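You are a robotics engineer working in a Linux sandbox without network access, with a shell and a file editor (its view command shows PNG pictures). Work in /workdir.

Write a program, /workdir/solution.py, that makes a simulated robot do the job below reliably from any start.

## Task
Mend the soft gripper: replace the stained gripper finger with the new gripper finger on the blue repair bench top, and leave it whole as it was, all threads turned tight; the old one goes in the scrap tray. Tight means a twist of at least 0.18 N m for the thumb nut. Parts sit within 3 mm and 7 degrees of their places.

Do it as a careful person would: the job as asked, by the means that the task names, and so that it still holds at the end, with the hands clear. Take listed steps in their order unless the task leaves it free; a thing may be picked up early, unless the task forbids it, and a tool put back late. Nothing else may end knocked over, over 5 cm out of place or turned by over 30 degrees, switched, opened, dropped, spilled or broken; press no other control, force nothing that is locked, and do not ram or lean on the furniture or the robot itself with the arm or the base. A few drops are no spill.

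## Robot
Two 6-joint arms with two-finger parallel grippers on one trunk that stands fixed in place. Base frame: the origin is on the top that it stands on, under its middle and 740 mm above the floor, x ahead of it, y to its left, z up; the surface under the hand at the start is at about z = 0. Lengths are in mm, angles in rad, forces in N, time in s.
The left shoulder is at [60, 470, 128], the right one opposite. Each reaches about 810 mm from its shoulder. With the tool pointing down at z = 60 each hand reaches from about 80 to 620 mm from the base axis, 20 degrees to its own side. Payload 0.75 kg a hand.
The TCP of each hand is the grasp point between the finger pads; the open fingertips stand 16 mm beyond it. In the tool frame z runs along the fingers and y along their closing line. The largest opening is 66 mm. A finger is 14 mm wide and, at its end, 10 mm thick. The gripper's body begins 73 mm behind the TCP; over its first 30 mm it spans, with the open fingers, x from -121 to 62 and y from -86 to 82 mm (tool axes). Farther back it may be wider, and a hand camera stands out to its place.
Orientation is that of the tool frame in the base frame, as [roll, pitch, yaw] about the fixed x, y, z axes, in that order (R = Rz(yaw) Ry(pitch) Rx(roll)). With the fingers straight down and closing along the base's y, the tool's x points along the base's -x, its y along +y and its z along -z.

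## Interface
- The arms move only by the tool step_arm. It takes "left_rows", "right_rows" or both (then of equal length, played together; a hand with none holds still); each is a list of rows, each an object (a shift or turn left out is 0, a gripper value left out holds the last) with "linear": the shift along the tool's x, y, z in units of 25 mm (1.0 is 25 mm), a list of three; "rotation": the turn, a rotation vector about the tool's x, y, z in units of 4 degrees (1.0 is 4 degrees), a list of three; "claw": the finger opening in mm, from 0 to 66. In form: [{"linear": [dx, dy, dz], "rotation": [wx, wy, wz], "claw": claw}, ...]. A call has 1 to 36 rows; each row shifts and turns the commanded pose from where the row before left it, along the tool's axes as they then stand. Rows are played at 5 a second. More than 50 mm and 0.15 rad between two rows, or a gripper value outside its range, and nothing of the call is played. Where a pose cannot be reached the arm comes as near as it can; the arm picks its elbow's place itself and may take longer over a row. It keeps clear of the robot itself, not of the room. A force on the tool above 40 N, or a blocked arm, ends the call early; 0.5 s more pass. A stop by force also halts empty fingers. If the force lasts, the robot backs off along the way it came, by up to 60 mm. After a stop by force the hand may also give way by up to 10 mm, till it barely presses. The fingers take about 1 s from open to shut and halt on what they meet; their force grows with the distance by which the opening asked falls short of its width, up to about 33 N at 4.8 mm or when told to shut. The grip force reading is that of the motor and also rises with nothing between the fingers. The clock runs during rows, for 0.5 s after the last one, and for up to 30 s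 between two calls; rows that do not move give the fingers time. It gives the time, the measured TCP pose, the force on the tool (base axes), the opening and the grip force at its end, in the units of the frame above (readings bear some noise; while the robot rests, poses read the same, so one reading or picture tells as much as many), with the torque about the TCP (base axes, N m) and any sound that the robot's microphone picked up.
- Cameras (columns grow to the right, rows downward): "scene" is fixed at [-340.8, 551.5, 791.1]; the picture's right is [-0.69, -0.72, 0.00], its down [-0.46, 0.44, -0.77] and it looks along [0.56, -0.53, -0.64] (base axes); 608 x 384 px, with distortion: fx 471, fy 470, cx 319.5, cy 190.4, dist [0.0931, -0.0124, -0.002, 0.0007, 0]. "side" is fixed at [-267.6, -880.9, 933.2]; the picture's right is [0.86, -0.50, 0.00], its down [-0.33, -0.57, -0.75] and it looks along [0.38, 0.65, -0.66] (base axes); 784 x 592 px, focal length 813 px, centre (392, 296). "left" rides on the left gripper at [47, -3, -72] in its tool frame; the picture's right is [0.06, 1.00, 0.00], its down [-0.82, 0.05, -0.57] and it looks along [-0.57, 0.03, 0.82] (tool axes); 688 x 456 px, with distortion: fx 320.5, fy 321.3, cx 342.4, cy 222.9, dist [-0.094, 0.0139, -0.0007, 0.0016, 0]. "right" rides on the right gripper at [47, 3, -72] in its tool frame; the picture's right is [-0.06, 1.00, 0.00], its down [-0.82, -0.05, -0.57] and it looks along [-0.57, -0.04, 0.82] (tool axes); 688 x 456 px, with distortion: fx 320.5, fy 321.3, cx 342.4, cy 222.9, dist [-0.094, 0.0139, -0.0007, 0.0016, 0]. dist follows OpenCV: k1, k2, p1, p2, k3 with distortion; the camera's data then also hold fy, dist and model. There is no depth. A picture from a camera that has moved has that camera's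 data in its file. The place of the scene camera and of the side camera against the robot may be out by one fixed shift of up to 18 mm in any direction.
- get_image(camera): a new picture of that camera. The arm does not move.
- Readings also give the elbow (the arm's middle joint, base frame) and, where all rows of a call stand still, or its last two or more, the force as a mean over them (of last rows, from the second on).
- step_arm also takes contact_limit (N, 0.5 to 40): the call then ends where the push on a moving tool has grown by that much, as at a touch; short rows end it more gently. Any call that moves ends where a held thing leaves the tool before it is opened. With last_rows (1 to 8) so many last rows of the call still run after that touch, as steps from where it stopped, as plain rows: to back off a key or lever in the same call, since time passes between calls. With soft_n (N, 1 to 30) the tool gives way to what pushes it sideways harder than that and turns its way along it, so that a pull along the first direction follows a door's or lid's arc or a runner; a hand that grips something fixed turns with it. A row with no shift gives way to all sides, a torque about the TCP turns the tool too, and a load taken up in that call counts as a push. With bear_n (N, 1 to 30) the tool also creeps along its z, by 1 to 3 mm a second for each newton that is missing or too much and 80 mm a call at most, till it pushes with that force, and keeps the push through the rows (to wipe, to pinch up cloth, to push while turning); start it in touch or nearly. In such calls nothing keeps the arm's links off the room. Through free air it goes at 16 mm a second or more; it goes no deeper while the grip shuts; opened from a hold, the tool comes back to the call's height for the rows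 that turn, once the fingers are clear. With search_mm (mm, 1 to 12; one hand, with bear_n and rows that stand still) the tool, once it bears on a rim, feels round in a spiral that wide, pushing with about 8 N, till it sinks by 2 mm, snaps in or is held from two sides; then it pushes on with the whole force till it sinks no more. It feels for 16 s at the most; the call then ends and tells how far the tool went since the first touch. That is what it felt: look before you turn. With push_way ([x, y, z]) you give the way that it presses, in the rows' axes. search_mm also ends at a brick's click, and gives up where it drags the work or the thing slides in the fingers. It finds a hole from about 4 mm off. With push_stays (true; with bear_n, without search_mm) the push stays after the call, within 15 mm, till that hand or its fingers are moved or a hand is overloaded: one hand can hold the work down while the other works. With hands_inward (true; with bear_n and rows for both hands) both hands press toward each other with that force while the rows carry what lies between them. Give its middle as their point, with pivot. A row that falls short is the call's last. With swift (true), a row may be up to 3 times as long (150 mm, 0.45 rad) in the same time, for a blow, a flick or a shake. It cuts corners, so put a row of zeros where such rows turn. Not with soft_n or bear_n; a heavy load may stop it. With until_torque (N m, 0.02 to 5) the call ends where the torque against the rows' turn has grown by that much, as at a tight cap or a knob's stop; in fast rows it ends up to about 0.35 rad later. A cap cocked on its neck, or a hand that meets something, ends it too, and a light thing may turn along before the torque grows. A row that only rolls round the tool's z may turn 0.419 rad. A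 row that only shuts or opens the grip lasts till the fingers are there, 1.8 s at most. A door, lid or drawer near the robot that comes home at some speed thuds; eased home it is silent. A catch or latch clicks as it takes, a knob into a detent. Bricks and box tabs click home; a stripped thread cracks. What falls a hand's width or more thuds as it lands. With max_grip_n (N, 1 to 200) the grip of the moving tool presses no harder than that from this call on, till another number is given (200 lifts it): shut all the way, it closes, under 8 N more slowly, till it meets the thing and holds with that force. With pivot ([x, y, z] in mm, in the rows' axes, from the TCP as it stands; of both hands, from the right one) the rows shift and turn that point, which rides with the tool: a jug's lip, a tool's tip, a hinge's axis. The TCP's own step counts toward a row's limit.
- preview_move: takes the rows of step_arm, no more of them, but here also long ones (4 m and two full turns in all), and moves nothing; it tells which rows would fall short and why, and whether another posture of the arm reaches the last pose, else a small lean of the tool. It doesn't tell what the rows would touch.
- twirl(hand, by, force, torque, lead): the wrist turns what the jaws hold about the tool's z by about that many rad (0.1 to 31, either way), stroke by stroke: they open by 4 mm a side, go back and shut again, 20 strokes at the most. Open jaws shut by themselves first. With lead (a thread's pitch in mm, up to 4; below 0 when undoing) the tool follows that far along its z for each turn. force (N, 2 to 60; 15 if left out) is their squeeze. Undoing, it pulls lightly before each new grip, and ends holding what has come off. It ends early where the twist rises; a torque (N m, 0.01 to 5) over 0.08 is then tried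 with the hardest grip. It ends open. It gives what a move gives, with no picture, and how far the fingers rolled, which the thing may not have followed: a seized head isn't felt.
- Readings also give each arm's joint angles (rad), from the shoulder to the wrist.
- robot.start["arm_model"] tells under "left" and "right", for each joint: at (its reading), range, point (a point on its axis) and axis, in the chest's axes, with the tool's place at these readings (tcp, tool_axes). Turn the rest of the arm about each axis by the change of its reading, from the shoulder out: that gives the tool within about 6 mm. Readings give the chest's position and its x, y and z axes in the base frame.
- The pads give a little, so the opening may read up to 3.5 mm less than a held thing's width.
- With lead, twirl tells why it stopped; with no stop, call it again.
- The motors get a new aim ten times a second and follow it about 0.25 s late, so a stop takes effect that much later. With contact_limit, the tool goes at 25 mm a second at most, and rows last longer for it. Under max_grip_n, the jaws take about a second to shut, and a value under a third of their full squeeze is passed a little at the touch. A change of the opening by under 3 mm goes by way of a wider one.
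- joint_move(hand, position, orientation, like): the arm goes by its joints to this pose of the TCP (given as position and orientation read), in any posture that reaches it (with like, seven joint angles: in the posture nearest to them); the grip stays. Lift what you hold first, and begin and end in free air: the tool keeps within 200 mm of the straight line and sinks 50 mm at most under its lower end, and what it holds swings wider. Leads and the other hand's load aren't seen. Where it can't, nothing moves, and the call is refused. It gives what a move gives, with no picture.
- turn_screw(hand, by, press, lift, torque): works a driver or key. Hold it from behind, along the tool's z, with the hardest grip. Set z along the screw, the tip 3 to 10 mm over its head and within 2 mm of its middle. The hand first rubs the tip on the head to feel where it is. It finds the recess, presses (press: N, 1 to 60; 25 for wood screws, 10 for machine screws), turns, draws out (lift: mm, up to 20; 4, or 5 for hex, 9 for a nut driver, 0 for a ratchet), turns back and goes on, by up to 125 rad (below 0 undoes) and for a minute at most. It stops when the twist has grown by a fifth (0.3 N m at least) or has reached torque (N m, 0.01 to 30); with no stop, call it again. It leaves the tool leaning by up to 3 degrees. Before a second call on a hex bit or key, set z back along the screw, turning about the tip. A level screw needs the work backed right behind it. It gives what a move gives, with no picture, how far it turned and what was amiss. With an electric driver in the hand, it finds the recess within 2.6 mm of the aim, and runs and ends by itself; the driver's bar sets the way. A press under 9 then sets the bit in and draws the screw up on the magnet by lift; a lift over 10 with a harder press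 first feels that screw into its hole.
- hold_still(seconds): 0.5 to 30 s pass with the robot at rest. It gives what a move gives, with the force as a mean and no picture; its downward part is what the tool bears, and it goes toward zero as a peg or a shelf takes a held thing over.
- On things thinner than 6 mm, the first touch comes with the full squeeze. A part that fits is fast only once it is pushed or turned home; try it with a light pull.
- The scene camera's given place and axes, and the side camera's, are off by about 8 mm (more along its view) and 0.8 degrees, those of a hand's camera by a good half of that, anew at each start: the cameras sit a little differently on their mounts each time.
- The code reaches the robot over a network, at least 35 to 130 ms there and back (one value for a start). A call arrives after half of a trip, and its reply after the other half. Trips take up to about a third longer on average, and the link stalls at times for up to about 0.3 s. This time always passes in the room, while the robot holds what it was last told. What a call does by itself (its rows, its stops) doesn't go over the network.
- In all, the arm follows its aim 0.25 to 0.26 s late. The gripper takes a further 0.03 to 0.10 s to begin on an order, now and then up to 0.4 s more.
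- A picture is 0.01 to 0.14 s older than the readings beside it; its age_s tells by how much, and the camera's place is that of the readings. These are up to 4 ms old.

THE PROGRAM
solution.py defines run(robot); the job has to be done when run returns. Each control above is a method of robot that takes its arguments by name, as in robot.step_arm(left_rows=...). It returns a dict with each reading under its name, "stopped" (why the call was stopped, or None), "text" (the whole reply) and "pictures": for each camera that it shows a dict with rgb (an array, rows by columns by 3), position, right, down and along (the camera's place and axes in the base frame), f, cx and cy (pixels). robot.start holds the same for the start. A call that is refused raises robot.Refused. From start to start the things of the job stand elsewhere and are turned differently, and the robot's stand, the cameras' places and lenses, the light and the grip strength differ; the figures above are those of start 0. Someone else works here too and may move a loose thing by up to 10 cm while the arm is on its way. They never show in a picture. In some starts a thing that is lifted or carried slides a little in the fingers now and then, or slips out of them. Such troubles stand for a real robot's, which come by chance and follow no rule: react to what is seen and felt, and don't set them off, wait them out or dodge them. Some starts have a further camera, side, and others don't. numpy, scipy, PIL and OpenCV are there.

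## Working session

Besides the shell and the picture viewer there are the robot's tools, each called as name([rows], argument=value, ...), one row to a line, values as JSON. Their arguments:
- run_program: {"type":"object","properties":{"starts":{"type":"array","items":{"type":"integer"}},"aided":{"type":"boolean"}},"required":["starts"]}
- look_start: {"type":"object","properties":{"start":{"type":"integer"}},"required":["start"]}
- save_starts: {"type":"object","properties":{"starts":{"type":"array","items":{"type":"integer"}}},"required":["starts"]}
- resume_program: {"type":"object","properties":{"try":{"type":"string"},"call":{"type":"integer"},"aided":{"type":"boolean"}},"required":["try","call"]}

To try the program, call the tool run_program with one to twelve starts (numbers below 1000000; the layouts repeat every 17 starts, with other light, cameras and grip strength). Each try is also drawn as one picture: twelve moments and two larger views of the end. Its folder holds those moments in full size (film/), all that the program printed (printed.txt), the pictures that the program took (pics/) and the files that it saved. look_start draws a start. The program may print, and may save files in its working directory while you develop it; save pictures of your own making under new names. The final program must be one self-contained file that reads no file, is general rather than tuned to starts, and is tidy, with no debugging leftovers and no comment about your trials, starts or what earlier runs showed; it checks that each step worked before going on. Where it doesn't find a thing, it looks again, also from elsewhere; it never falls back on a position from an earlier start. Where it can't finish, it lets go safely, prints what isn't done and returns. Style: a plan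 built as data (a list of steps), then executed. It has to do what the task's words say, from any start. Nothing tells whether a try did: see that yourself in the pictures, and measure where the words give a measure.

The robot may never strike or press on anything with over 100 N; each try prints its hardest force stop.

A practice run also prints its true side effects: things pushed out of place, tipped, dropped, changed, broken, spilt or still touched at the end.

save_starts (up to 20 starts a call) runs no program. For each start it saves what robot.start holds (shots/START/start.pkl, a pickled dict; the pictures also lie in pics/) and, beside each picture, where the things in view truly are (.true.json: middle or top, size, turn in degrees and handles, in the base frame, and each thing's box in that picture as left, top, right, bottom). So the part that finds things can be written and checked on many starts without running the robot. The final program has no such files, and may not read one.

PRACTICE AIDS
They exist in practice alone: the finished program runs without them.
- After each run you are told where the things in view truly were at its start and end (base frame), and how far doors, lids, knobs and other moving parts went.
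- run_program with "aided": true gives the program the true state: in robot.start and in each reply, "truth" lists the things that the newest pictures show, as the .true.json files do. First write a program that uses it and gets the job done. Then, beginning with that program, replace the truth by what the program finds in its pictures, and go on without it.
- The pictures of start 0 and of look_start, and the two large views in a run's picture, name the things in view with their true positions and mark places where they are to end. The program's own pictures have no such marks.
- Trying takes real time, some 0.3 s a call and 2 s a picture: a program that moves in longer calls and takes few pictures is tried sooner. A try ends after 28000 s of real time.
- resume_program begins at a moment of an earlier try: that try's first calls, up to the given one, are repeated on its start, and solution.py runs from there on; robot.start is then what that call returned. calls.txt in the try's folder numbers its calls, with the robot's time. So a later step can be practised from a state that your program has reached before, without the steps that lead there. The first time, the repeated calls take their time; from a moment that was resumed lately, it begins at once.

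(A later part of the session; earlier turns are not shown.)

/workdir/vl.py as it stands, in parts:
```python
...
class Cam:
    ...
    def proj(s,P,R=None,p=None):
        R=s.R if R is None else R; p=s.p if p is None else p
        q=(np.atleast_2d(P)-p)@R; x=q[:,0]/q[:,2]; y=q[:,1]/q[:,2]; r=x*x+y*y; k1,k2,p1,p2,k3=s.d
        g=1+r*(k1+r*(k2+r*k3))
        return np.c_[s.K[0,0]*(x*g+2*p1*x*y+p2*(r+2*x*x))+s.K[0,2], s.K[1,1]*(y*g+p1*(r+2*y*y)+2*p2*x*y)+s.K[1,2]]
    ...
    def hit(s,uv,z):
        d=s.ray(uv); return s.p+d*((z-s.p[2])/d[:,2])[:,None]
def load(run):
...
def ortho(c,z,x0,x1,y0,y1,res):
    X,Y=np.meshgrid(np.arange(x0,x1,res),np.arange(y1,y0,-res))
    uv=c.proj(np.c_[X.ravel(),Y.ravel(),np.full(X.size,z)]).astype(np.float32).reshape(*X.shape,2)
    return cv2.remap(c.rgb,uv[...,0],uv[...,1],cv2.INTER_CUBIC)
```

View /workdir/v/a.png

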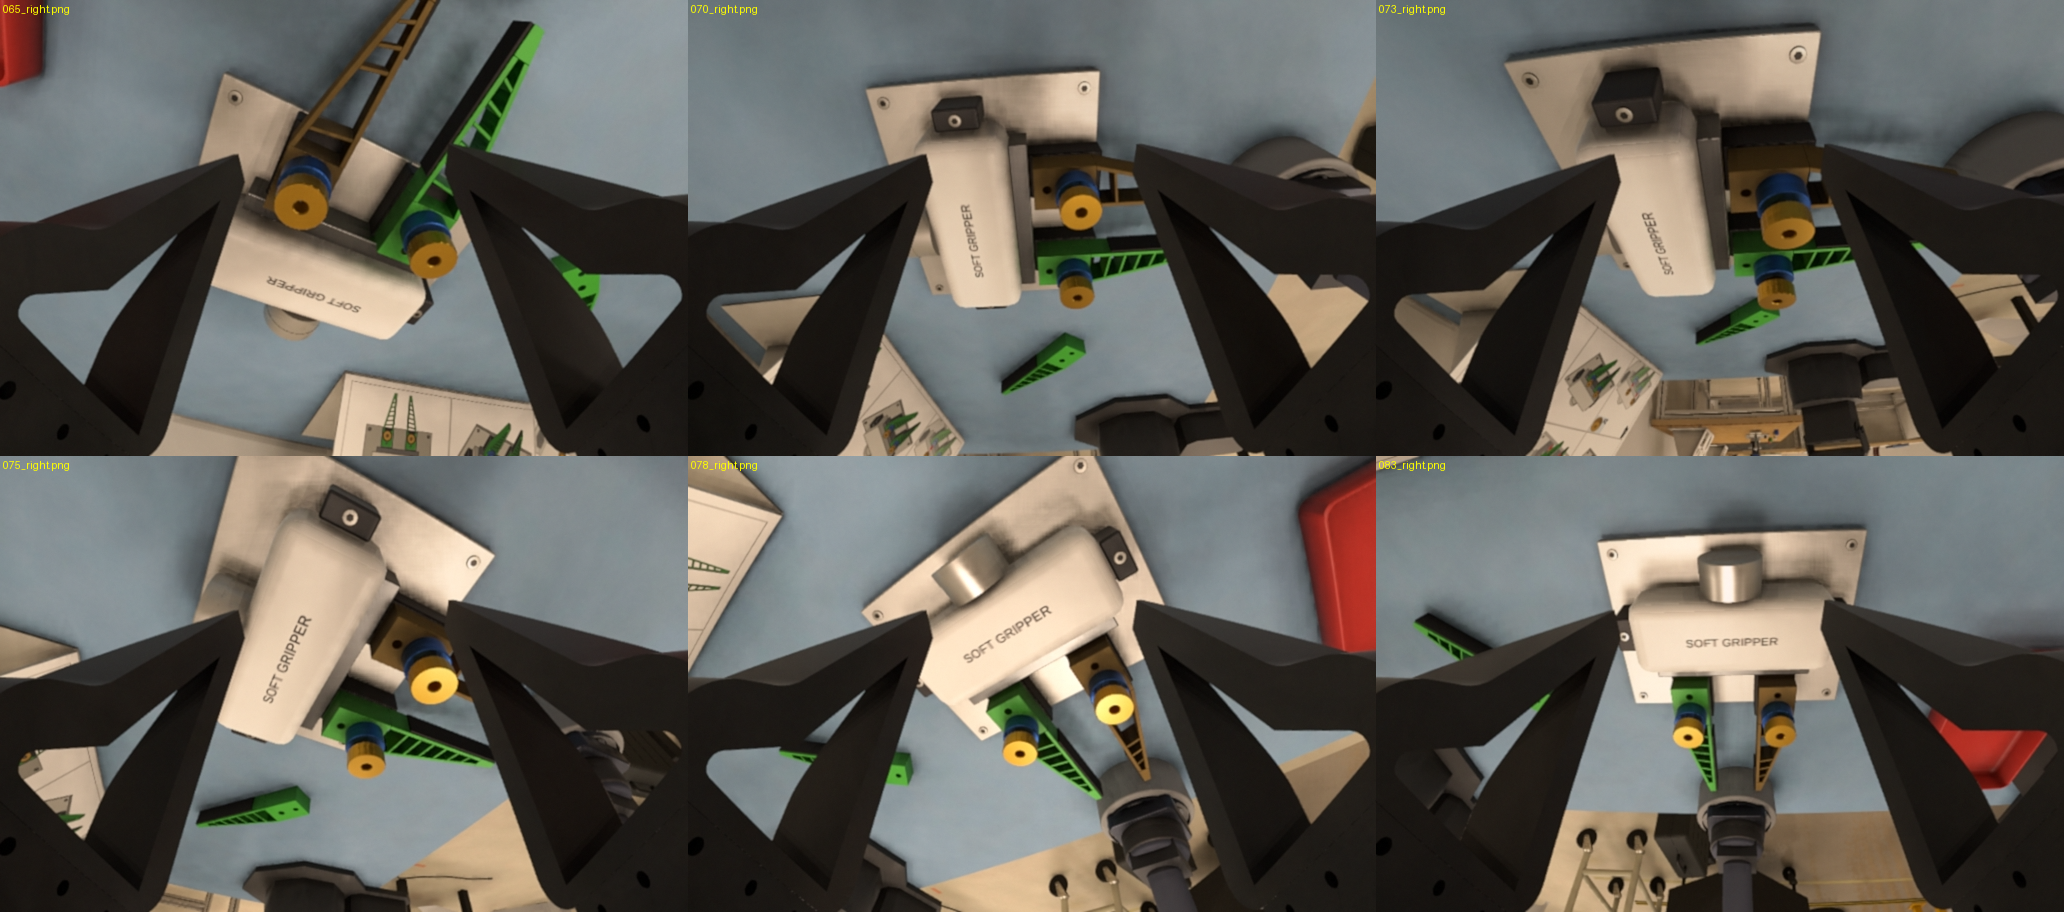

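```bash
cd /workdir; cat > t3.py <<'E'
from vl import *
L,C=load('002'); L,C2=load('003')
obs={1:dict(A=(261,59),B=(503,48),Cc=(287,218),sA=(275,71),sB=(490,62),sC=(295,211),bR=(291,176),nR=(339,98),nL=(449,94),h1=(627,83),h2=(615,69)),
3:dict(A=(222,76.5),B=(564,57.5),Cc=(270,277),sA=(241,93),sB=(545,77),sC=(279.5,268.5),bR=(268.7,237),nR=(332.5,145.3),nL=(506,136.3)),
5:dict(sC=(86,7),bR=(158,9),nR=(331,127),nL=(342,264),pR=(293,109),pL=(311,232),h1=(346,349),h2=(356,342)),
7:dict(sA=(445,99),A=(460,116),nR=(351,126),nL=(174,139),pR=(349,63),pL=(189,77)),
9:dict(sC=(135,7),bR=(199,10),nR=(331,99),nL=(338,213),pR=(303,88),pL=(313,194),h1=(342,315),h2=(352,307)),
18:dict(A=(224,72), sA=(235,97), nR=(301,207), nL=(433,261), bL=(417,314)),
20:dict(Cc=(178,89), A=(411,71), sC=(195,103), sA=(396,88), bR=(266,121), nR=(393,212), nL=(389,298), pR=(359,190), pL=(361,270), sD=(250,287)),
21:dict(Cc=(129,63), A=(444,30), sC=(154,80), sA=(422,54), bR=(248,114), nR=(413,234), nL=(401,299), pR=(369,190), pL=(372,265)),
22:dict(A=(494,100), sA=(473,106), bR=(350,61), nR=(434,230), nL=(366,311), pR=(397,187), pL=(342,271)),
23:dict(sC=(392,10), bR=(432,102), sD=(189,159), D=(174,154), sB=(295,274), B=(293,284), nR=(427,253), nL=(332,298), pR=(407,210), pL=(317,262)),
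25:dict(D=(222,84), Cc=(489,73), sD=(236,98), sC=(476,88), bL=(249,180), sB=(267,239), sA=(451,236), nL=(312,281), nR=(404,280), pL=(314,240), pR=(401,239))}
C=C+C2
names=sorted({n for o in obs.values() for n in o}); ks=list(obs)
z0=dict(A=4,B=4,Cc=4,D=4,sA=6,sB=6,sC=6,sD=6,bR=30,bL=30,nR=80,nL=80,pR=50,pL=50,h1=20,h2=20)
P0={n:np.mean([C[k].hit(obs[k][n],z0[n])[0] for k in ks if n in obs[k]],0) for n in names}
def unpack(v):
    return {k:(Rot.from_rotvec(v[6*i:6*i+3]).as_matrix()@C[k].R,C[k].p+v[6*i+3:6*i+6]) for i,k in enumerate(ks)},{n:v[6*len(ks)+3*j:][:3] for j,n in enumerate(names)}
def res(v):
    cs,P=unpack(v); r=[]
    for k in ks:
        for n,uv in obs[k].items(): r+=list(C[k].proj(P[n],*cs[k])[0]-uv)
    r+=list(10*(P['nR']-[182,-38,80]))+list(10*(P['nL']-[182,38,80]))
    r+=[10*(P['A'][2]-P['Cc'][2])]
    return np.array(r)
v=np.r_[np.zeros(6*len(ks)),np.concatenate([P0[n] for n in names])]
s=least_squares(res,v); cs,P=unpack(s.x); print(np.sqrt(np.mean(s.fun**2)))
for n in names: print(n,P[n])
for i,k in enumerate(ks): print(k,np.degrees(s.x[6*i:6*i+3]),s.x[6*i+3:6*i+6])
pickle.dump(cs,open('cs.pkl','wb'))
ims=[]
for k in (5,1):
    C[k].R,C[k].p=cs[k]
    im=np.ascontiguousarray(ortho(C[k],50,60,230,-70,70,0.2))
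    for x in range(60,230,10): cv2.line(im,(int((x-60)*5),0),(int((x-60)*5),15),(255,255,0)); cv2.putText(im,str(x),(int((x-60)*5),27),0,.4,(255,255,0))
    for y in range(-70,70,10): cv2.line(im,(0,int((70-y)*5)),(15,int((70-y)*5)),(255,255,0)); cv2.putText(im,str(y),(17,int((70-y)*5)),0,.4,(255,255,0))
    ims.append(im)
cv2.imwrite('v/a.png',np.hstack(ims)[...,::-1])
E
python3 t3.py
```

```text
0.568194908453525
A [ 160.77 -105.13    7.41]
B [160.26 105.95   2.89]
Cc [ 325.13 -104.65    7.41]
D [325.6  105.57   2.15]
bL [257.68  86.05  41.96]
bR [257.69 -87.04  41.62]
h1 [187.98 228.41  11.58]
h2 [175.68 207.07  17.49]
nL [182.  38.  80.]
nR [182. -38.  80.]
pL [200.68  38.43  50.49]
pR [200.94 -38.06  48.83]
sA [171.27 -94.68   8.9 ]
sB [171.23  94.65   5.97]
sC [314.71 -94.48   9.28]
sD [315.25  93.57   9.04]
1 [0.98 1.52 0.77] [-1.94  1.49 10.21]
3 [0.91 1.31 0.24] [-2.54  1.97  9.11]
5 [1.12 1.61 0.15] [-3.02  2.71  9.03]
7 [1.86 1.6  0.33] [-4.36  0.91  6.6 ]
9 [1.19 1.46 0.45] [-2.99  3.06  9.01]
18 [ 1.03  0.51 -0.11] [-5.37  2.6   7.6 ]
20 [2.12 1.06 0.33] [-2.96  0.21  7.08]
21 [ 2.3   0.2  -0.65] [-4.15 -1.21  7.09]
22 [1.49 0.51 0.14] [-4.19  2.44  7.8 ]
23 [1.61 0.44 0.54] [-6.29  2.14  6.09]
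25 [2.16 0.56 0.74] [-5.17 -0.8   8.16]
```

View /workdir/v/a.png

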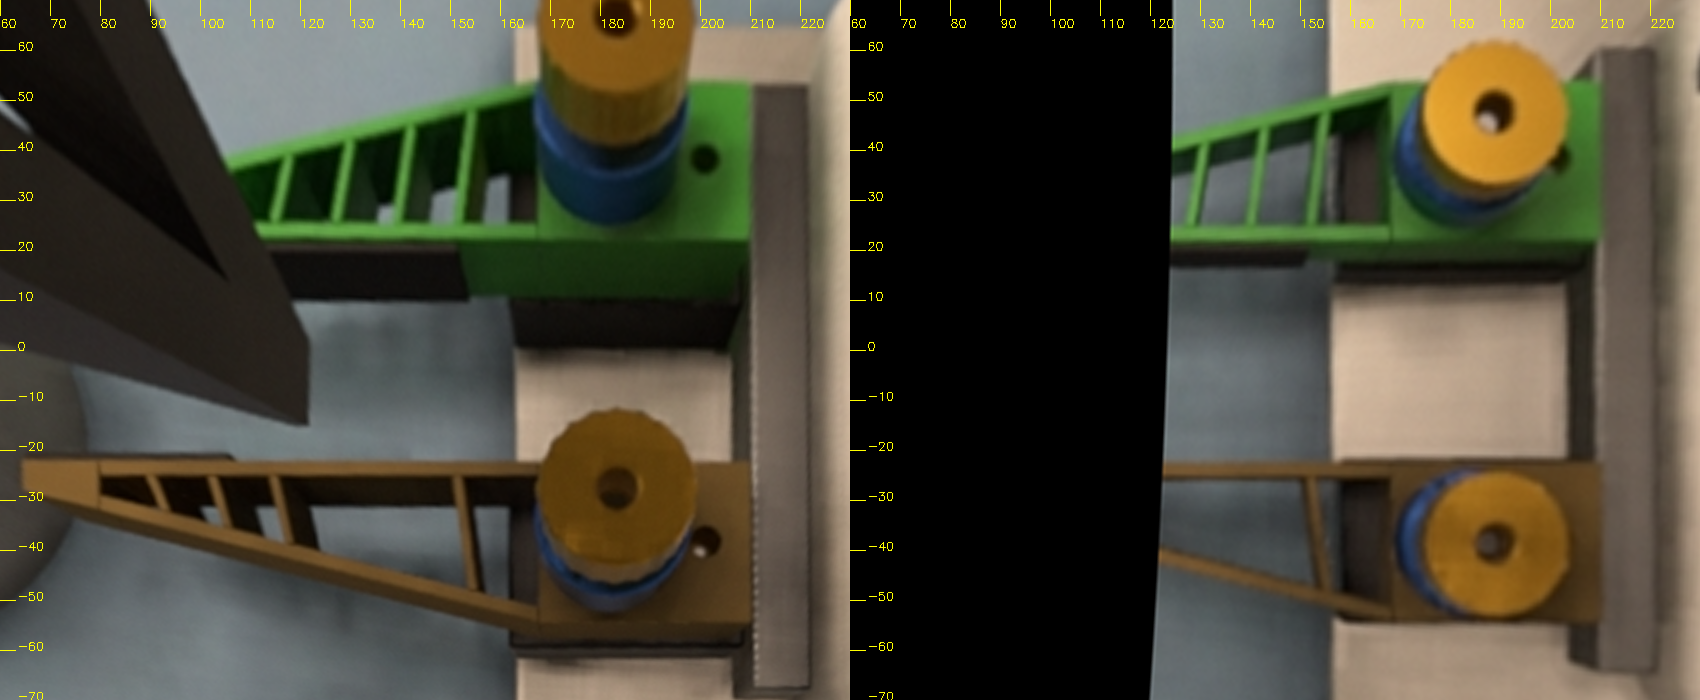

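```bash
cd /workdir; cat > trk.py <<'E'
from vl import *
from scipy.ndimage import map_coordinates
def line(a,b,step=3.,trim=1.5):
    a=np.array(a,float);b=np.array(b,float);L=np.linalg.norm(b-a);t=(b-a)/L
    s=np.linspace(trim,L-trim,max(2,int(L/step)) if np.isscalar(step) else step[0]); return a+s[:,None]*t,np.tile(t,(len(s),1))
def circle(c,r,n=16):
    a=np.arange(n)*2*np.pi/n; return np.array(c,float)+r*np.c_[np.cos(a),np.sin(a),0*a],np.c_[-np.sin(a),np.cos(a),0*a]
def prism(poly,z0,z1):
    p=np.array(poly,float); e=np.roll(p,-1,0)-p; n=np.c_[e[:,1],-e[:,0]]; n/=np.linalg.norm(n,axis=1)[:,None]
    n*=np.sign(((p-p.mean(0))*n).sum(1))[:,None]
    return np.r_[np.c_[n,0*n[:,0]],[[0,0,1],[0,0,-1]]],np.r_[(n*p).sum(1),z1,-z0]
def box(x0,x1,y0,y1,z0,z1): return prism([(x0,y0),(x1,y0),(x1,y1),(x0,y1)],z0,z1)
def cyl(x,y,r,z0,z1): return prism(circle((x,y,0),r,12)[0][:,:2],z0,z1)
def hidden(P,eye,solids,shrink=0.6):
    h=np.zeros(len(P),bool); D=eye-P
    for A,b in solids:
        num=(b-shrink)-P@A.T; den=D@A.T; den=np.where(abs(den)<1e-9,1e-9,den); t=num/den
        h|=np.maximum(np.where(den<0,t,0).max(1),0)<np.where(den>0,t,1).min(1)
    return h
def profiles(img,uv,n,reach):
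    s=np.arange(-reach-1,reach+1.01,.5); t=np.c_[-n[:,1],n[:,0]]; out=0
    for k in(-1,0,1):
        q=(uv[:,None]+s[None,:,None]*n[:,None]+k*t[:,None]).astype(np.float32)
        out=out+cv2.remap(img,q[...,0],q[...,1],cv2.INTER_CUBIC,borderMode=cv2.BORDER_REPLICATE)/3
    return s,out
def measure(img,uv,n,reach):
    s,pr=profiles(img,uv,n,reach)
    g=np.linalg.norm(pr[:,2:]-pr[:,:-2],axis=2); s=s[1:-1]
    a,b,c=g[:,:-2],g[:,1:-1],g[:,2:]; s=s[1:-1]
    pk=(b>a)&(b>=c)&(b>4)
    off=s+.25*(a-c)/np.minimum(a-2*b+c,-1e-6)
    sc=np.where(pk,np.sqrt(b)*np.exp(-.5*(s/(.7*reach))**2),0); i=sc.argmax(1); r=np.arange(len(uv))
    return off[r,i],np.where(sc[r,i]>0,b[r,i],0)
def normals(c,P,T,R=None,p=None):
    uv=c.proj(P,R,p); t=c.proj(P+.1*T,R,p)-uv; t/=np.linalg.norm(t,axis=1)[:,None]+1e-12
    return uv,np.c_[t[:,1],-t[:,0]]
def draw(c,uv,k=2,col=(255,0,255),im=None):
    if im is None: im=cv2.resize(c.rgb,None,fx=k,fy=k,interpolation=cv2.INTER_CUBIC)
    for u in uv:
        if abs(u).max()<3000: cv2.circle(im,tuple(np.round(((u+.5)*k-.5)*8).astype(int)),8,col,-1,cv2.LINE_AA,3)
    return im
E
cat > t4.py <<'E'
from trk import *
L,C=load('002'); L,C2=load('003'); C=C[1:12]+C2
cs=pickle.load(open('cs.pkl','rb'))
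M0=dict(px0=-22,px1=143,py=105,pz=5,sx0=-11,sx1=133,sy=94,sz=8,sr=1.8,bx=76,by=86.5,bz=42,br=1.8,hr=3.6,nr=13,pinx=19,pinr=2.6,fx1=28,fx0=-15,fw=16,tipy=8,tipx=-115,rx0=29,rx1=40,ry=62,rz=44,kx0=60,kx1=92,ky=95,kz=40,wall=3)
def model(M,stained=True):
    m=type('m',(),M); E=[]
    E+=[line((m.px0,-m.py,m.pz),(m.px0,m.py,m.pz),(50,)),line((m.px1,-m.py,m.pz),(m.px1,m.py,m.pz),(50,))]
    for s in(-1,1):
        E+=[line((m.px0,s*m.py,m.pz),(m.px1,s*m.py,m.pz),(40,)),circle((m.sx0,s*m.sy,m.sz),m.sr,12),circle((m.sx1,s*m.sy,m.sz),m.sr,12),circle((m.bx,s*m.by,m.bz),m.br,12)]
        E+=[circle((0,s*38,80),m.hr,16),circle((0,s*38,80),m.nr,30),circle((m.pinx,s*38,50),m.pinr,12)]
        y0=s*(38-m.fw);y1=s*(38+m.fw)
        E+=[line((m.fx1,y0,50),(m.tipx,y0,50),(40,)),line((m.fx1,y0,50),(m.fx1,y1,50),(10,)),line((m.fx1,y1,50),(m.fx0,y1,50),(14,)),line((m.fx0,y1,50),(m.tipx,y0+s*m.tipy,50),(30,)),line((m.tipx,y0,50),(m.tipx,y0+s*m.tipy,50),(4,))]
        E+=[line((m.rx0,s*m.ry,m.rz),(m.rx1,s*m.ry,m.rz),(4,)),line((m.kx0,s*m.ky,m.kz),(m.kx1,s*m.ky,m.kz),(8,)),line((m.kx0,s*m.ky,m.kz),(m.kx0,s*(m.ky-14),m.kz),(4,)),line((m.kx1,s*m.ky,m.kz),(m.kx1,s*(m.ky-14),m.kz),(4,))]
    E+=[line((m.rx0,-m.ry,m.rz),(m.rx0,m.ry,m.rz),(30,)),line((m.rx1,-m.ry,m.rz),(m.rx1,m.ry,m.rz),(30,))]
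    return np.vstack([e[0] for e in E])+[182,0,0],np.vstack([e[1] for e in E])
S=[box(40,112,-78,78,5,62),box(29,40,-62,62,5,43),box(112,136,-20,20,14,54)]
for s in(-1,1): S+=[box(-22,28,s*21,s*55,5,30),box(-15,28,s*22.5,s*53.5,30,49.5),prism([(-15,s*22.5),(-15,s*53.5),(-114,s*29),(-114,s*22.5)],30,49.5),cyl(0,s*38,14.5,50,64),cyl(0,s*38,13,64,79.5),box(60,92,s*78,s*94,5,39)]
def jawmask(c):
    g=c.rgb.max(2); m=np.zeros(g.shape,np.uint8)
    if c.name=='right': pl=[[(0,218),(238,150),(248,182),(165,456),(0,456)],[(688,190),(448,140),(441,175),(545,456),(688,456)]]
    else: pl=[[(0,200),(222,146),(231,182),(125,456),(0,456)],[(688,220),(454,157),(443,190),(530,456),(688,456)]]
    for p in pl: cv2.fillPoly(m,[np.array(p)],1)
    return cv2.dilate(m,np.ones((9,9),np.uint8))
def vis(c,P,R,p):
    uv=c.proj(P,R,p); ok=(uv[:,0]>6)&(uv[:,0]<682)&(uv[:,1]>6)&(uv[:,1]<450)&~hidden(P-[182,0,0],p-[182,0,0],S)
    ok[ok]=c.mask[uv[ok,1].astype(int),uv[ok,0].astype(int)]==0
    return ok
def pose(c,v): return Rot.from_rotvec(v[:3]).as_matrix()@c.R,c.p+v[3:]
def obs(c,v,P,T,reach):
    R,p=pose(c,v); ok=np.where(vis(c,P,R,p))[0]; uv,n=normals(c,P[ok],T[ok],R,p); o,g=measure(c.img,uv,n,reach); k=g>0
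    return ok[k],(uv+o[:,None]*n)[k],n[k]
if __name__=='__main__':
    P,T=model(M0); V=[]
    for c in C:
        c.mask=jawmask(c); c.img=c.rgb.astype(np.float32)
        v=np.r_[np.radians([1.5,1,.3]),-4,1,8] if c.name=='right' else np.r_[np.radians([-1.5,1,.3]),-4,1,8]
        gx=cv2.Sobel(cv2.GaussianBlur(c.img,(0,0),2),-1,1,0)/8; gy=cv2.Sobel(cv2.GaussianBlur(c.img,(0,0),2),-1,0,1)/8
        R,p=pose(c,v); ok=vis(c,P,R,p); uv,n=normals(c,P[ok],T[ok],R,p); best=(0,)
        for du in range(-40,41,2):
            for dv in range(-40,41,2):
                u=np.clip(np.round(uv[:,0]+du).astype(int),0,687);w=np.clip(np.round(uv[:,1]+dv).astype(int),0,455)
                sc=(np.minimum(np.linalg.norm(gx[w,u]*n[:,:1]+gy[w,u]*n[:,1:],axis=1),10)*(1-c.mask[w,u])).sum()
                best=max(best,(sc,du,dv))
        tgt=uv+best[1:]
        v=least_squares(lambda w:np.r_[(c.proj(P[ok],*pose(c,w))-tgt).ravel()/20,(w-v)*[30,30,30,.2,.2,.2]],v).x
        for reach in(10,8,6,5,4,3,3):
            i,q,n=obs(c,v,P,T,reach)
            s=least_squares(lambda w:((c.proj(P[i],*pose(c,w))-q)*n).sum(1),v,loss='cauchy',f_scale=reach/5,x_scale=[.005]*3+[1]*3); v=s.x
        print(c.name,best[1:],len(i),np.median(abs(s.fun)).round(2),np.degrees(v[:3]),v[3:]); V.append(v)
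    pickle.dump(V,open('V.pkl','wb'))
    ims=[draw(C[k],C[k].proj(P,*pose(C[k],V[k]))[vis(C[k],P,*pose(C[k],V[k]))],2)[:700,200:1150] for k in(2,16,20,26)]
    cv2.imwrite('v/a.png',np.vstack([np.hstack(ims[:2]),np.hstack(ims[2:])])[...,::-1])
E
time python3 t4.py
```

```text
right (0, 0) 448 0.39 [1.25 1.73 0.68] [-1.    0.63  8.61]
right (2, 0) 403 0.45 [1.27 1.84 0.41] [-0.77  0.99  8.72]
right (0, 0) 340 0.51 [1.88 1.6  0.14] [-1.97 -0.41  9.7 ]
right (0, -2) 358 0.43 [1.91 1.5  0.06] [-2.38  0.41  7.89]
right (-2, -2) 369 0.58 [1.42 2.09 0.3 ] [-1.84  2.15  7.72]
right (0, -2) 305 0.52 [2.13 2.97 1.06] [0.03 0.99 4.28]
right (0, -2) 368 0.47 [1.97 1.53 0.12] [-4.65  0.34  5.62]
right (0, -4) 400 0.39 [1.61 1.54 0.35] [-5.14  1.76  5.44]
right (-2, 0) 401 0.58 [2.44 1.08 0.29] [-5.01 -0.4   4.34]
right (-2, 0) 348 0.6 [ 0.71  1.35 -0.19] [-5.41  3.37  9.84]
right (0, -2) 426 0.43 [1.85 1.39 0.04] [-3.47  1.06  6.72]
right (0, -4) 472 0.47 [1.7  1.82 0.38] [ 1.61 -0.19 10.38]
right (-2, -6) 397 0.45 [2.05 2.21 0.08] [ 4.83 -0.27  9.04]
right (-2, 0) 334 0.57 [1.82 1.88 0.09] [-2.02  0.36  8.75]
right (0, 0) 394 0.38 [1.85 1.39 0.11] [-3.25  0.7   7.45]
right (0, -2) 414 0.47 [1.81 1.46 0.28] [-1.93  1.34  7.37]
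right (4, 0) 360 0.57 [ 2.03  1.27 -0.27] [-1.33 -1.26  7.11]
right (2, 0) 355 0.49 [1.83 1.57 0.19] [-1.53  1.59  5.66]
right (0, -2) 462 0.36 [1.84 1.1  0.58] [-4.15  1.68  6.01]
right (-2, -2) 470 0.37 [1.54 1.39 0.57] [-4.6   0.68  6.  ]
right (-2, 2) 456 0.32 [1.68 0.91 0.91] [-3.11  1.19  7.74]
right (0, -6) 395 0.55 [ 1.53  1.64 -0.13] [ 1.13 -0.34  9.96]
right (0, -6) 440 0.42 [1.97 1.3  0.14] [-1.34 -3.45 10.22]
left (8, -6) 493 0.47 [-1.16 -0.63  1.16] [-3.65 -7.25 -2.87]
left (10, -6) 426 0.49 [-1.17 -0.95  1.19] [-4.01 -5.43 -5.89]
left (8, -4) 284 0.56 [-0.19 -2.09  1.03] [-11.96  -9.31   4.13]
left (0, -8) 392 0.47 [-1.36 -1.53  0.8 ] [-6.55 -9.2  -0.21]
left (-4, -20) 381 0.68 [1.25 4.26 0.  ] [ 13.99 -20.4   22.54]
left (-8, 2) 284 0.93 [-0.28  1.95  0.16] [ 4.84 -3.57  7.16]
left (-16, 4) 279 0.74 [-1.93  1.08  0.92] [ 2.18 -3.79 -1.26]
left (-12, 2) 429 0.89 [-0.23 -1.37 -0.06] [ -8.24 -15.59   9.5 ]
left (-12, 4) 428 0.63 [ 0.56 -1.25  0.5 ] [-10.73 -17.97   8.58]
left (-12, 14) 487 0.42 [-2.35 -0.2   0.6 ] [-3.65 -6.25 -3.78]
left (12, 6) 377 0.53 [-1.32 -0.22  1.16] [-2.86 -4.9  -2.91]
left (8, 10) 431 0.41 [-1.97 -0.35  0.89] [-5.38 -2.27 -1.74]
real	0m29.472s
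user	0m28.918s
sys	0m0.610s
```

View /workdir/v/a.png

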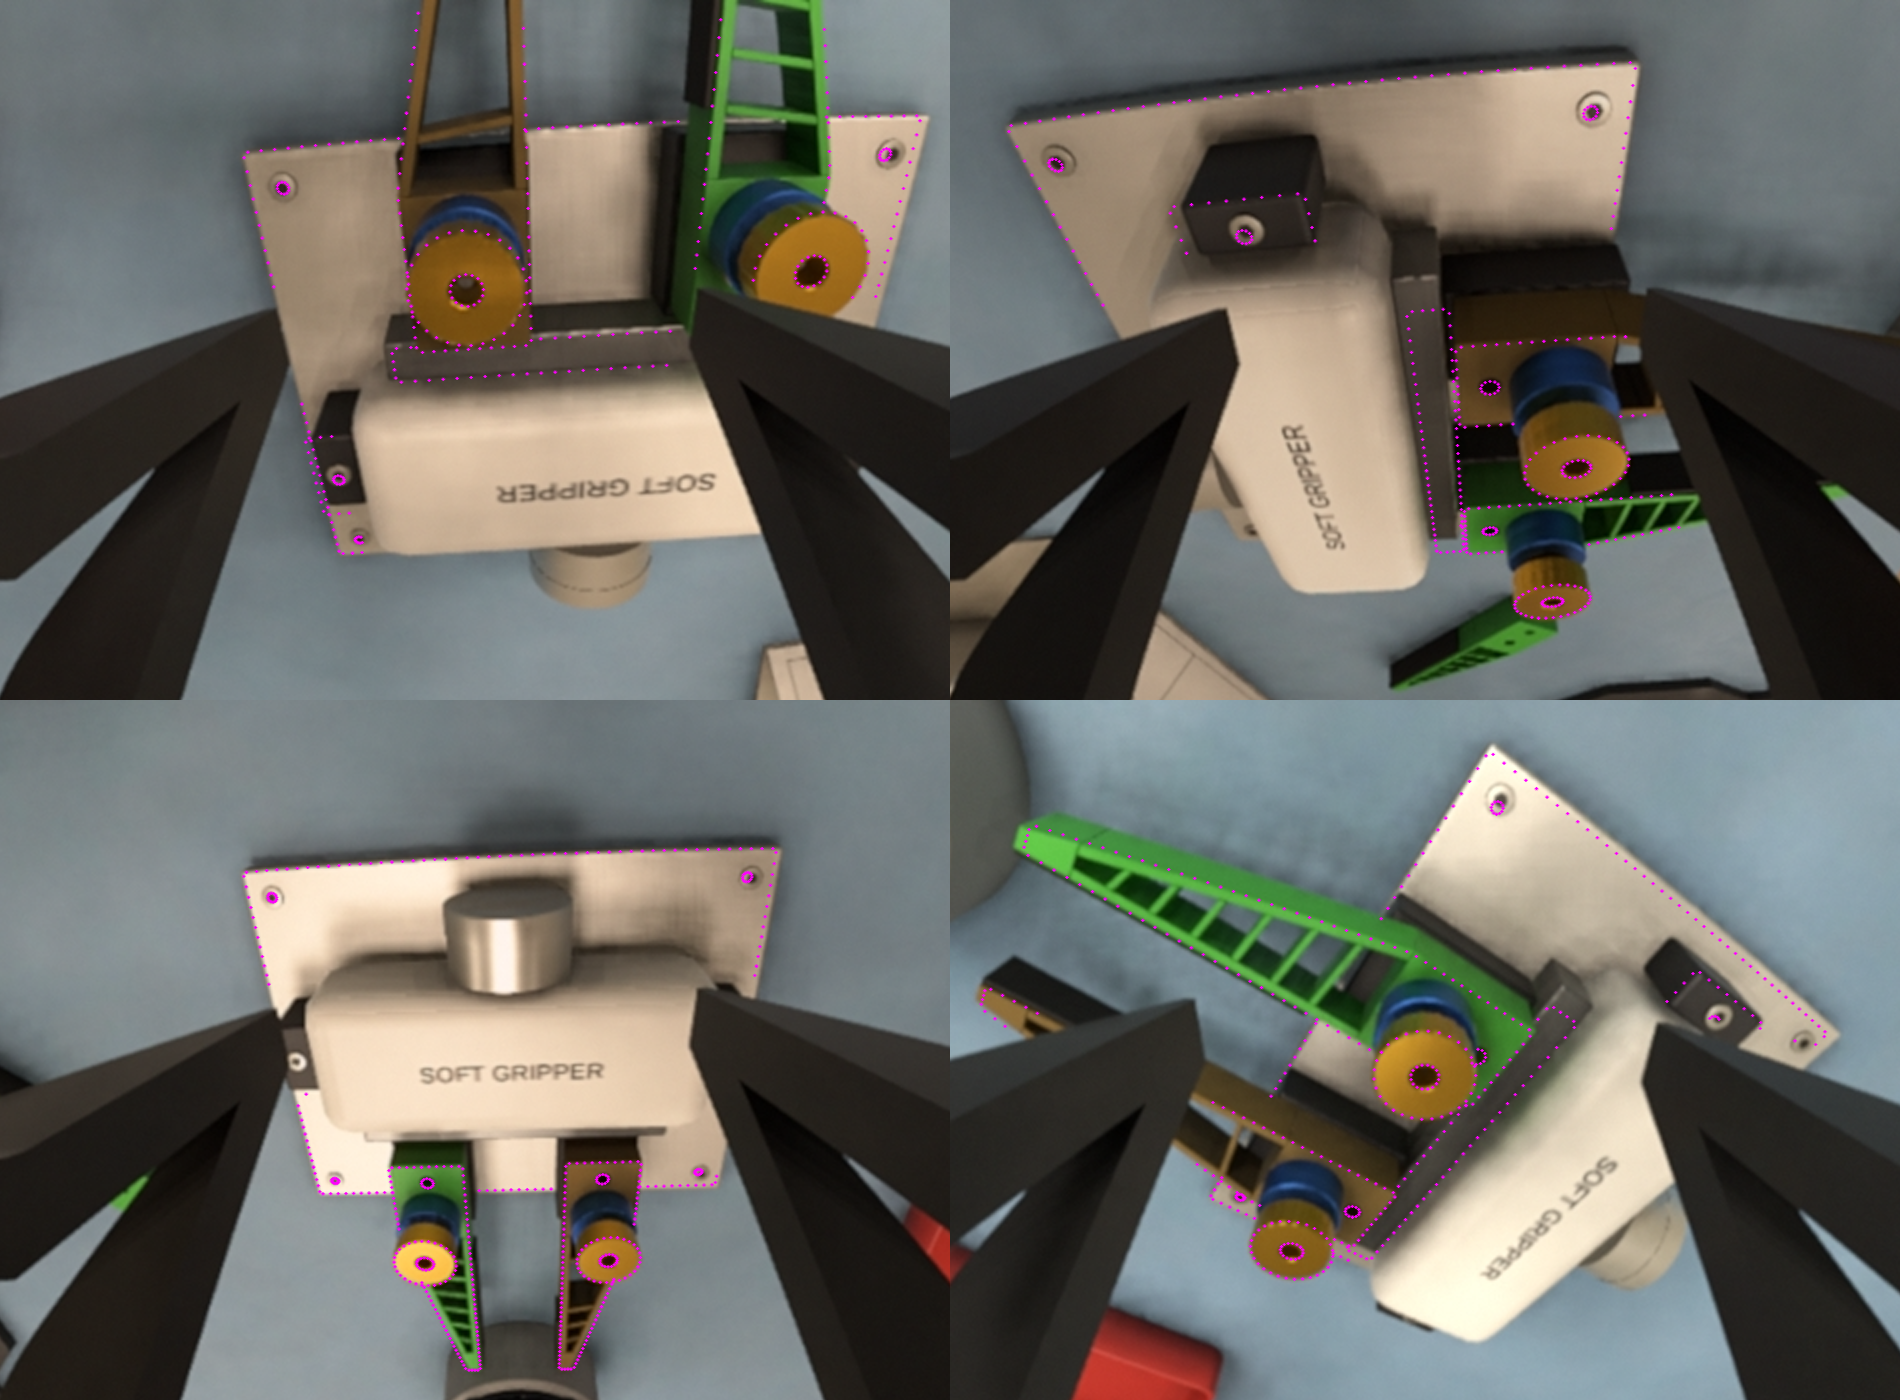

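```bash
cd /workdir; cat > t5.py <<'E'
from t4 import *
V=pickle.load(open('V.pkl','rb'))
for k,c in enumerate(C):
    c.mask=jawmask(c); c.img=c.rgb.astype(np.float32)
    if c.name=='left': V[k]=np.r_[np.radians([-1.6,-.5,1.]),-4,-5,-3]
M=dict(M0); M.update(rz=32,rx0=29,rx1=42,ry=64,kx0=62,kx1=90,kz=39,bz=40,pz=6,py=106); S[1]=box(29,42,-64,64,5,31)
keys=[k for k in M if k!='wall']
def gn(reach,fit_model=True,intr=False):
    P,T=model(M); dP=[]
    for k in keys:
        m=dict(M); m[k]+=.01; dP.append((model(m)[0]-P)/.01)
    dP=np.array(dP); nk=len(keys); N=nk+6*len(C)+8; H=np.zeros((N,N)); g=np.zeros(N); allr=[]
    for j,c in enumerate(C):
        i,q,n=obs(c,V[j],P,T,reach); f=lambda w,Q=P[i]:((c.proj(Q,*pose(c,w))-q)*n).sum(1)
        r=f(V[j]); J=np.zeros((len(r),N))
        if fit_model:
            for a in range(nk): J[:,a]=(f(V[j],P[i]+.01*dP[a][i])-r)/.01
        for a in range(6):
            e=np.zeros(6); e[a]=1e-5; J[:,nk+6*j+a]=(f(V[j]+e)-r)/1e-5
        if intr:
            o=N-8+4*(c.name=='left')
            for a,(dK,dd) in enumerate([(np.diag([1,1,0.]),0),(np.outer([1,0,0],[0,0,1.]),0),(np.outer([0,1,0],[0,0,1.]),0),(0,np.array([.01,0,0,0,0]))]):
                K,d=c.K,c.d; c.K=K+dK*.01; c.d=d+dd*.01; J[:,o+a]=(f(V[j])-r)/.01; c.K,c.d=K,d
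        w=1/(1+(r/(reach/6))**2); H+=J.T@(J*w[:,None]); g+=J.T@(w*r); allr.append(np.median(abs(r)))
    d=-np.linalg.solve(H+1e-2*np.eye(N),g)
    for a,k in enumerate(keys): M[k]+=d[a]
    for j in range(len(C)): V[j]=V[j]+d[nk+6*j:][:6]
    return np.array(allr),d[-8:]
for r in(12,10,8,8,6,6): gn(r,False)
for r in(8,8,6,6,6,5,5,4,4,4,3,3,3,3,3,3): a,_=gn(r)
print(a); print({k:round(float(v),2) for k,v in M.items()})
for c,v in zip(C,V): print(c.name,np.degrees(v[:3]),v[3:])
pickle.dump((M,V),open('MV.pkl','wb'))
P,T=model(M)
ims=[draw(C[k],C[k].proj(P,*pose(C[k],V[k]))[vis(C[k],P,*pose(C[k],V[k]))],2)[:700,200:1150] for k in(2,16,20,26)]
cv2.imwrite('v/a.png',np.vstack([np.hstack(ims[:2]),np.hstack(ims[2:])])[...,::-1])
print('intr',gn(3,True,True)[1])
E
time python3 t5.py
```

```text
[0.15 0.18 0.21 0.18 0.19 0.15 0.2  0.16 0.17 0.18 0.22 0.15 0.16 0.16 0.18 0.18 0.28 0.16 0.11 0.12 0.15 0.16 0.19 0.17 0.17 0.22 0.23 0.2  0.72 0.21 0.18 0.14 0.2  0.16 0.18]
{'px0': -21.54, 'px1': 142.67, 'py': 104.51, 'pz': 7.66, 'sx0': -10.91, 'sx1': 132.12, 'sy': 94.02, 'sz': 9.97, 'sr': 1.76, 'bx': 74.88, 'by': 85.03, 'bz': 40.11, 'br': 2.59, 'hr': 3.53, 'nr': 12.56, 'pinx': 19.05, 'pinr': 2.83, 'fx1': 28.07, 'fx0': -13.74, 'fw': 15.94, 'tipy': 5.9, 'tipx': -114.93, 'rx0': 31.19, 'rx1': 41.91, 'ry': 65.87, 'rz': 35.68, 'kx0': 60.97, 'kx1': 89.93, 'ky': 93.84, 'kz': 38.58, 'wall': 3.0}
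right [1.46 1.14 0.65] [-3.63 -0.31  8.15]
right [1.51 1.15 0.35] [-3.32  0.11  8.39]
right [1.52 1.17 0.05] [-2.87  0.72  8.77]
right [ 1.7   0.99 -0.  ] [-3.6   1.29  7.02]
right [ 1.8   0.99 -0.02] [-4.72  1.73  6.09]
right [1.9  1.27 0.01] [-4.55  1.05  5.67]
right [1.83 1.53 0.1 ] [-4.68  0.71  5.82]
right [1.85 1.55 0.32] [-5.08  0.79  5.79]
right [1.87 1.06 0.3 ] [-4.52  1.34  5.78]
right [ 1.7   1.13 -0.07] [-4.92  1.96  5.95]
right [ 1.96  0.97 -0.08] [-4.46  1.87  5.44]
right [1.71 1.19 0.44] [-0.84 -0.3   8.74]
right [2.05 0.96 0.05] [ 1.05 -0.31  8.06]
right [1.51 1.02 0.01] [-3.91  1.49  7.42]
right [1.74 1.06 0.06] [-3.88  1.8   6.41]
right [2.04 0.93 0.13] [-4.04  1.55  5.89]
right [ 2.03  0.41 -0.5 ] [-3.65  0.24  6.48]
right [2.08 1.01 0.09] [-3.53  1.25  5.38]
right [2.04 1.08 0.47] [-4.63  0.83  5.45]
right [1.85 1.31 0.64] [-5.24 -0.15  5.73]
right [2.16 1.   0.92] [-3.74 -0.52  6.53]
right [1.76 1.08 0.04] [-0.59 -1.17  9.73]
right [1.63 1.15 0.2 ] [-1.72 -2.14  9.96]
left [-1.6  -1.12  1.07] [-5.17 -5.26 -4.72]
left [-1.23 -1.46  1.22] [-5.53 -5.17 -5.86]
left [-2.01 -1.29  0.57] [-4.94 -7.3  -4.44]
left [-2.36 -1.44  0.53] [-4.71 -8.11 -4.83]
left [-2.58 -1.58  0.59] [-5.12 -8.36 -4.67]
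left [-2.6  -0.81  0.73] [-1.96 -5.38 -1.68]
left [-2.6  -1.31  0.53] [-5.49 -8.36 -4.08]
left [-2.74 -1.26  0.38] [-7.62 -7.37 -3.44]
left [-2.83 -0.92  0.18] [-8.68 -5.94 -2.19]
left [-2.62 -1.17  0.66] [-8.5  -4.88 -2.08]
left [-1.52 -0.98  1.01] [-5.07 -4.2  -3.34]
left [-1.72 -0.56  0.89] [-5.88 -3.2  -1.82]
intr [ 0.69 -0.34 -0.59 -0.02  0.82 -0.6  -0.5  -0.07]
real	0m24.005s
user	0m42.387s
sys	0m1.237s
```

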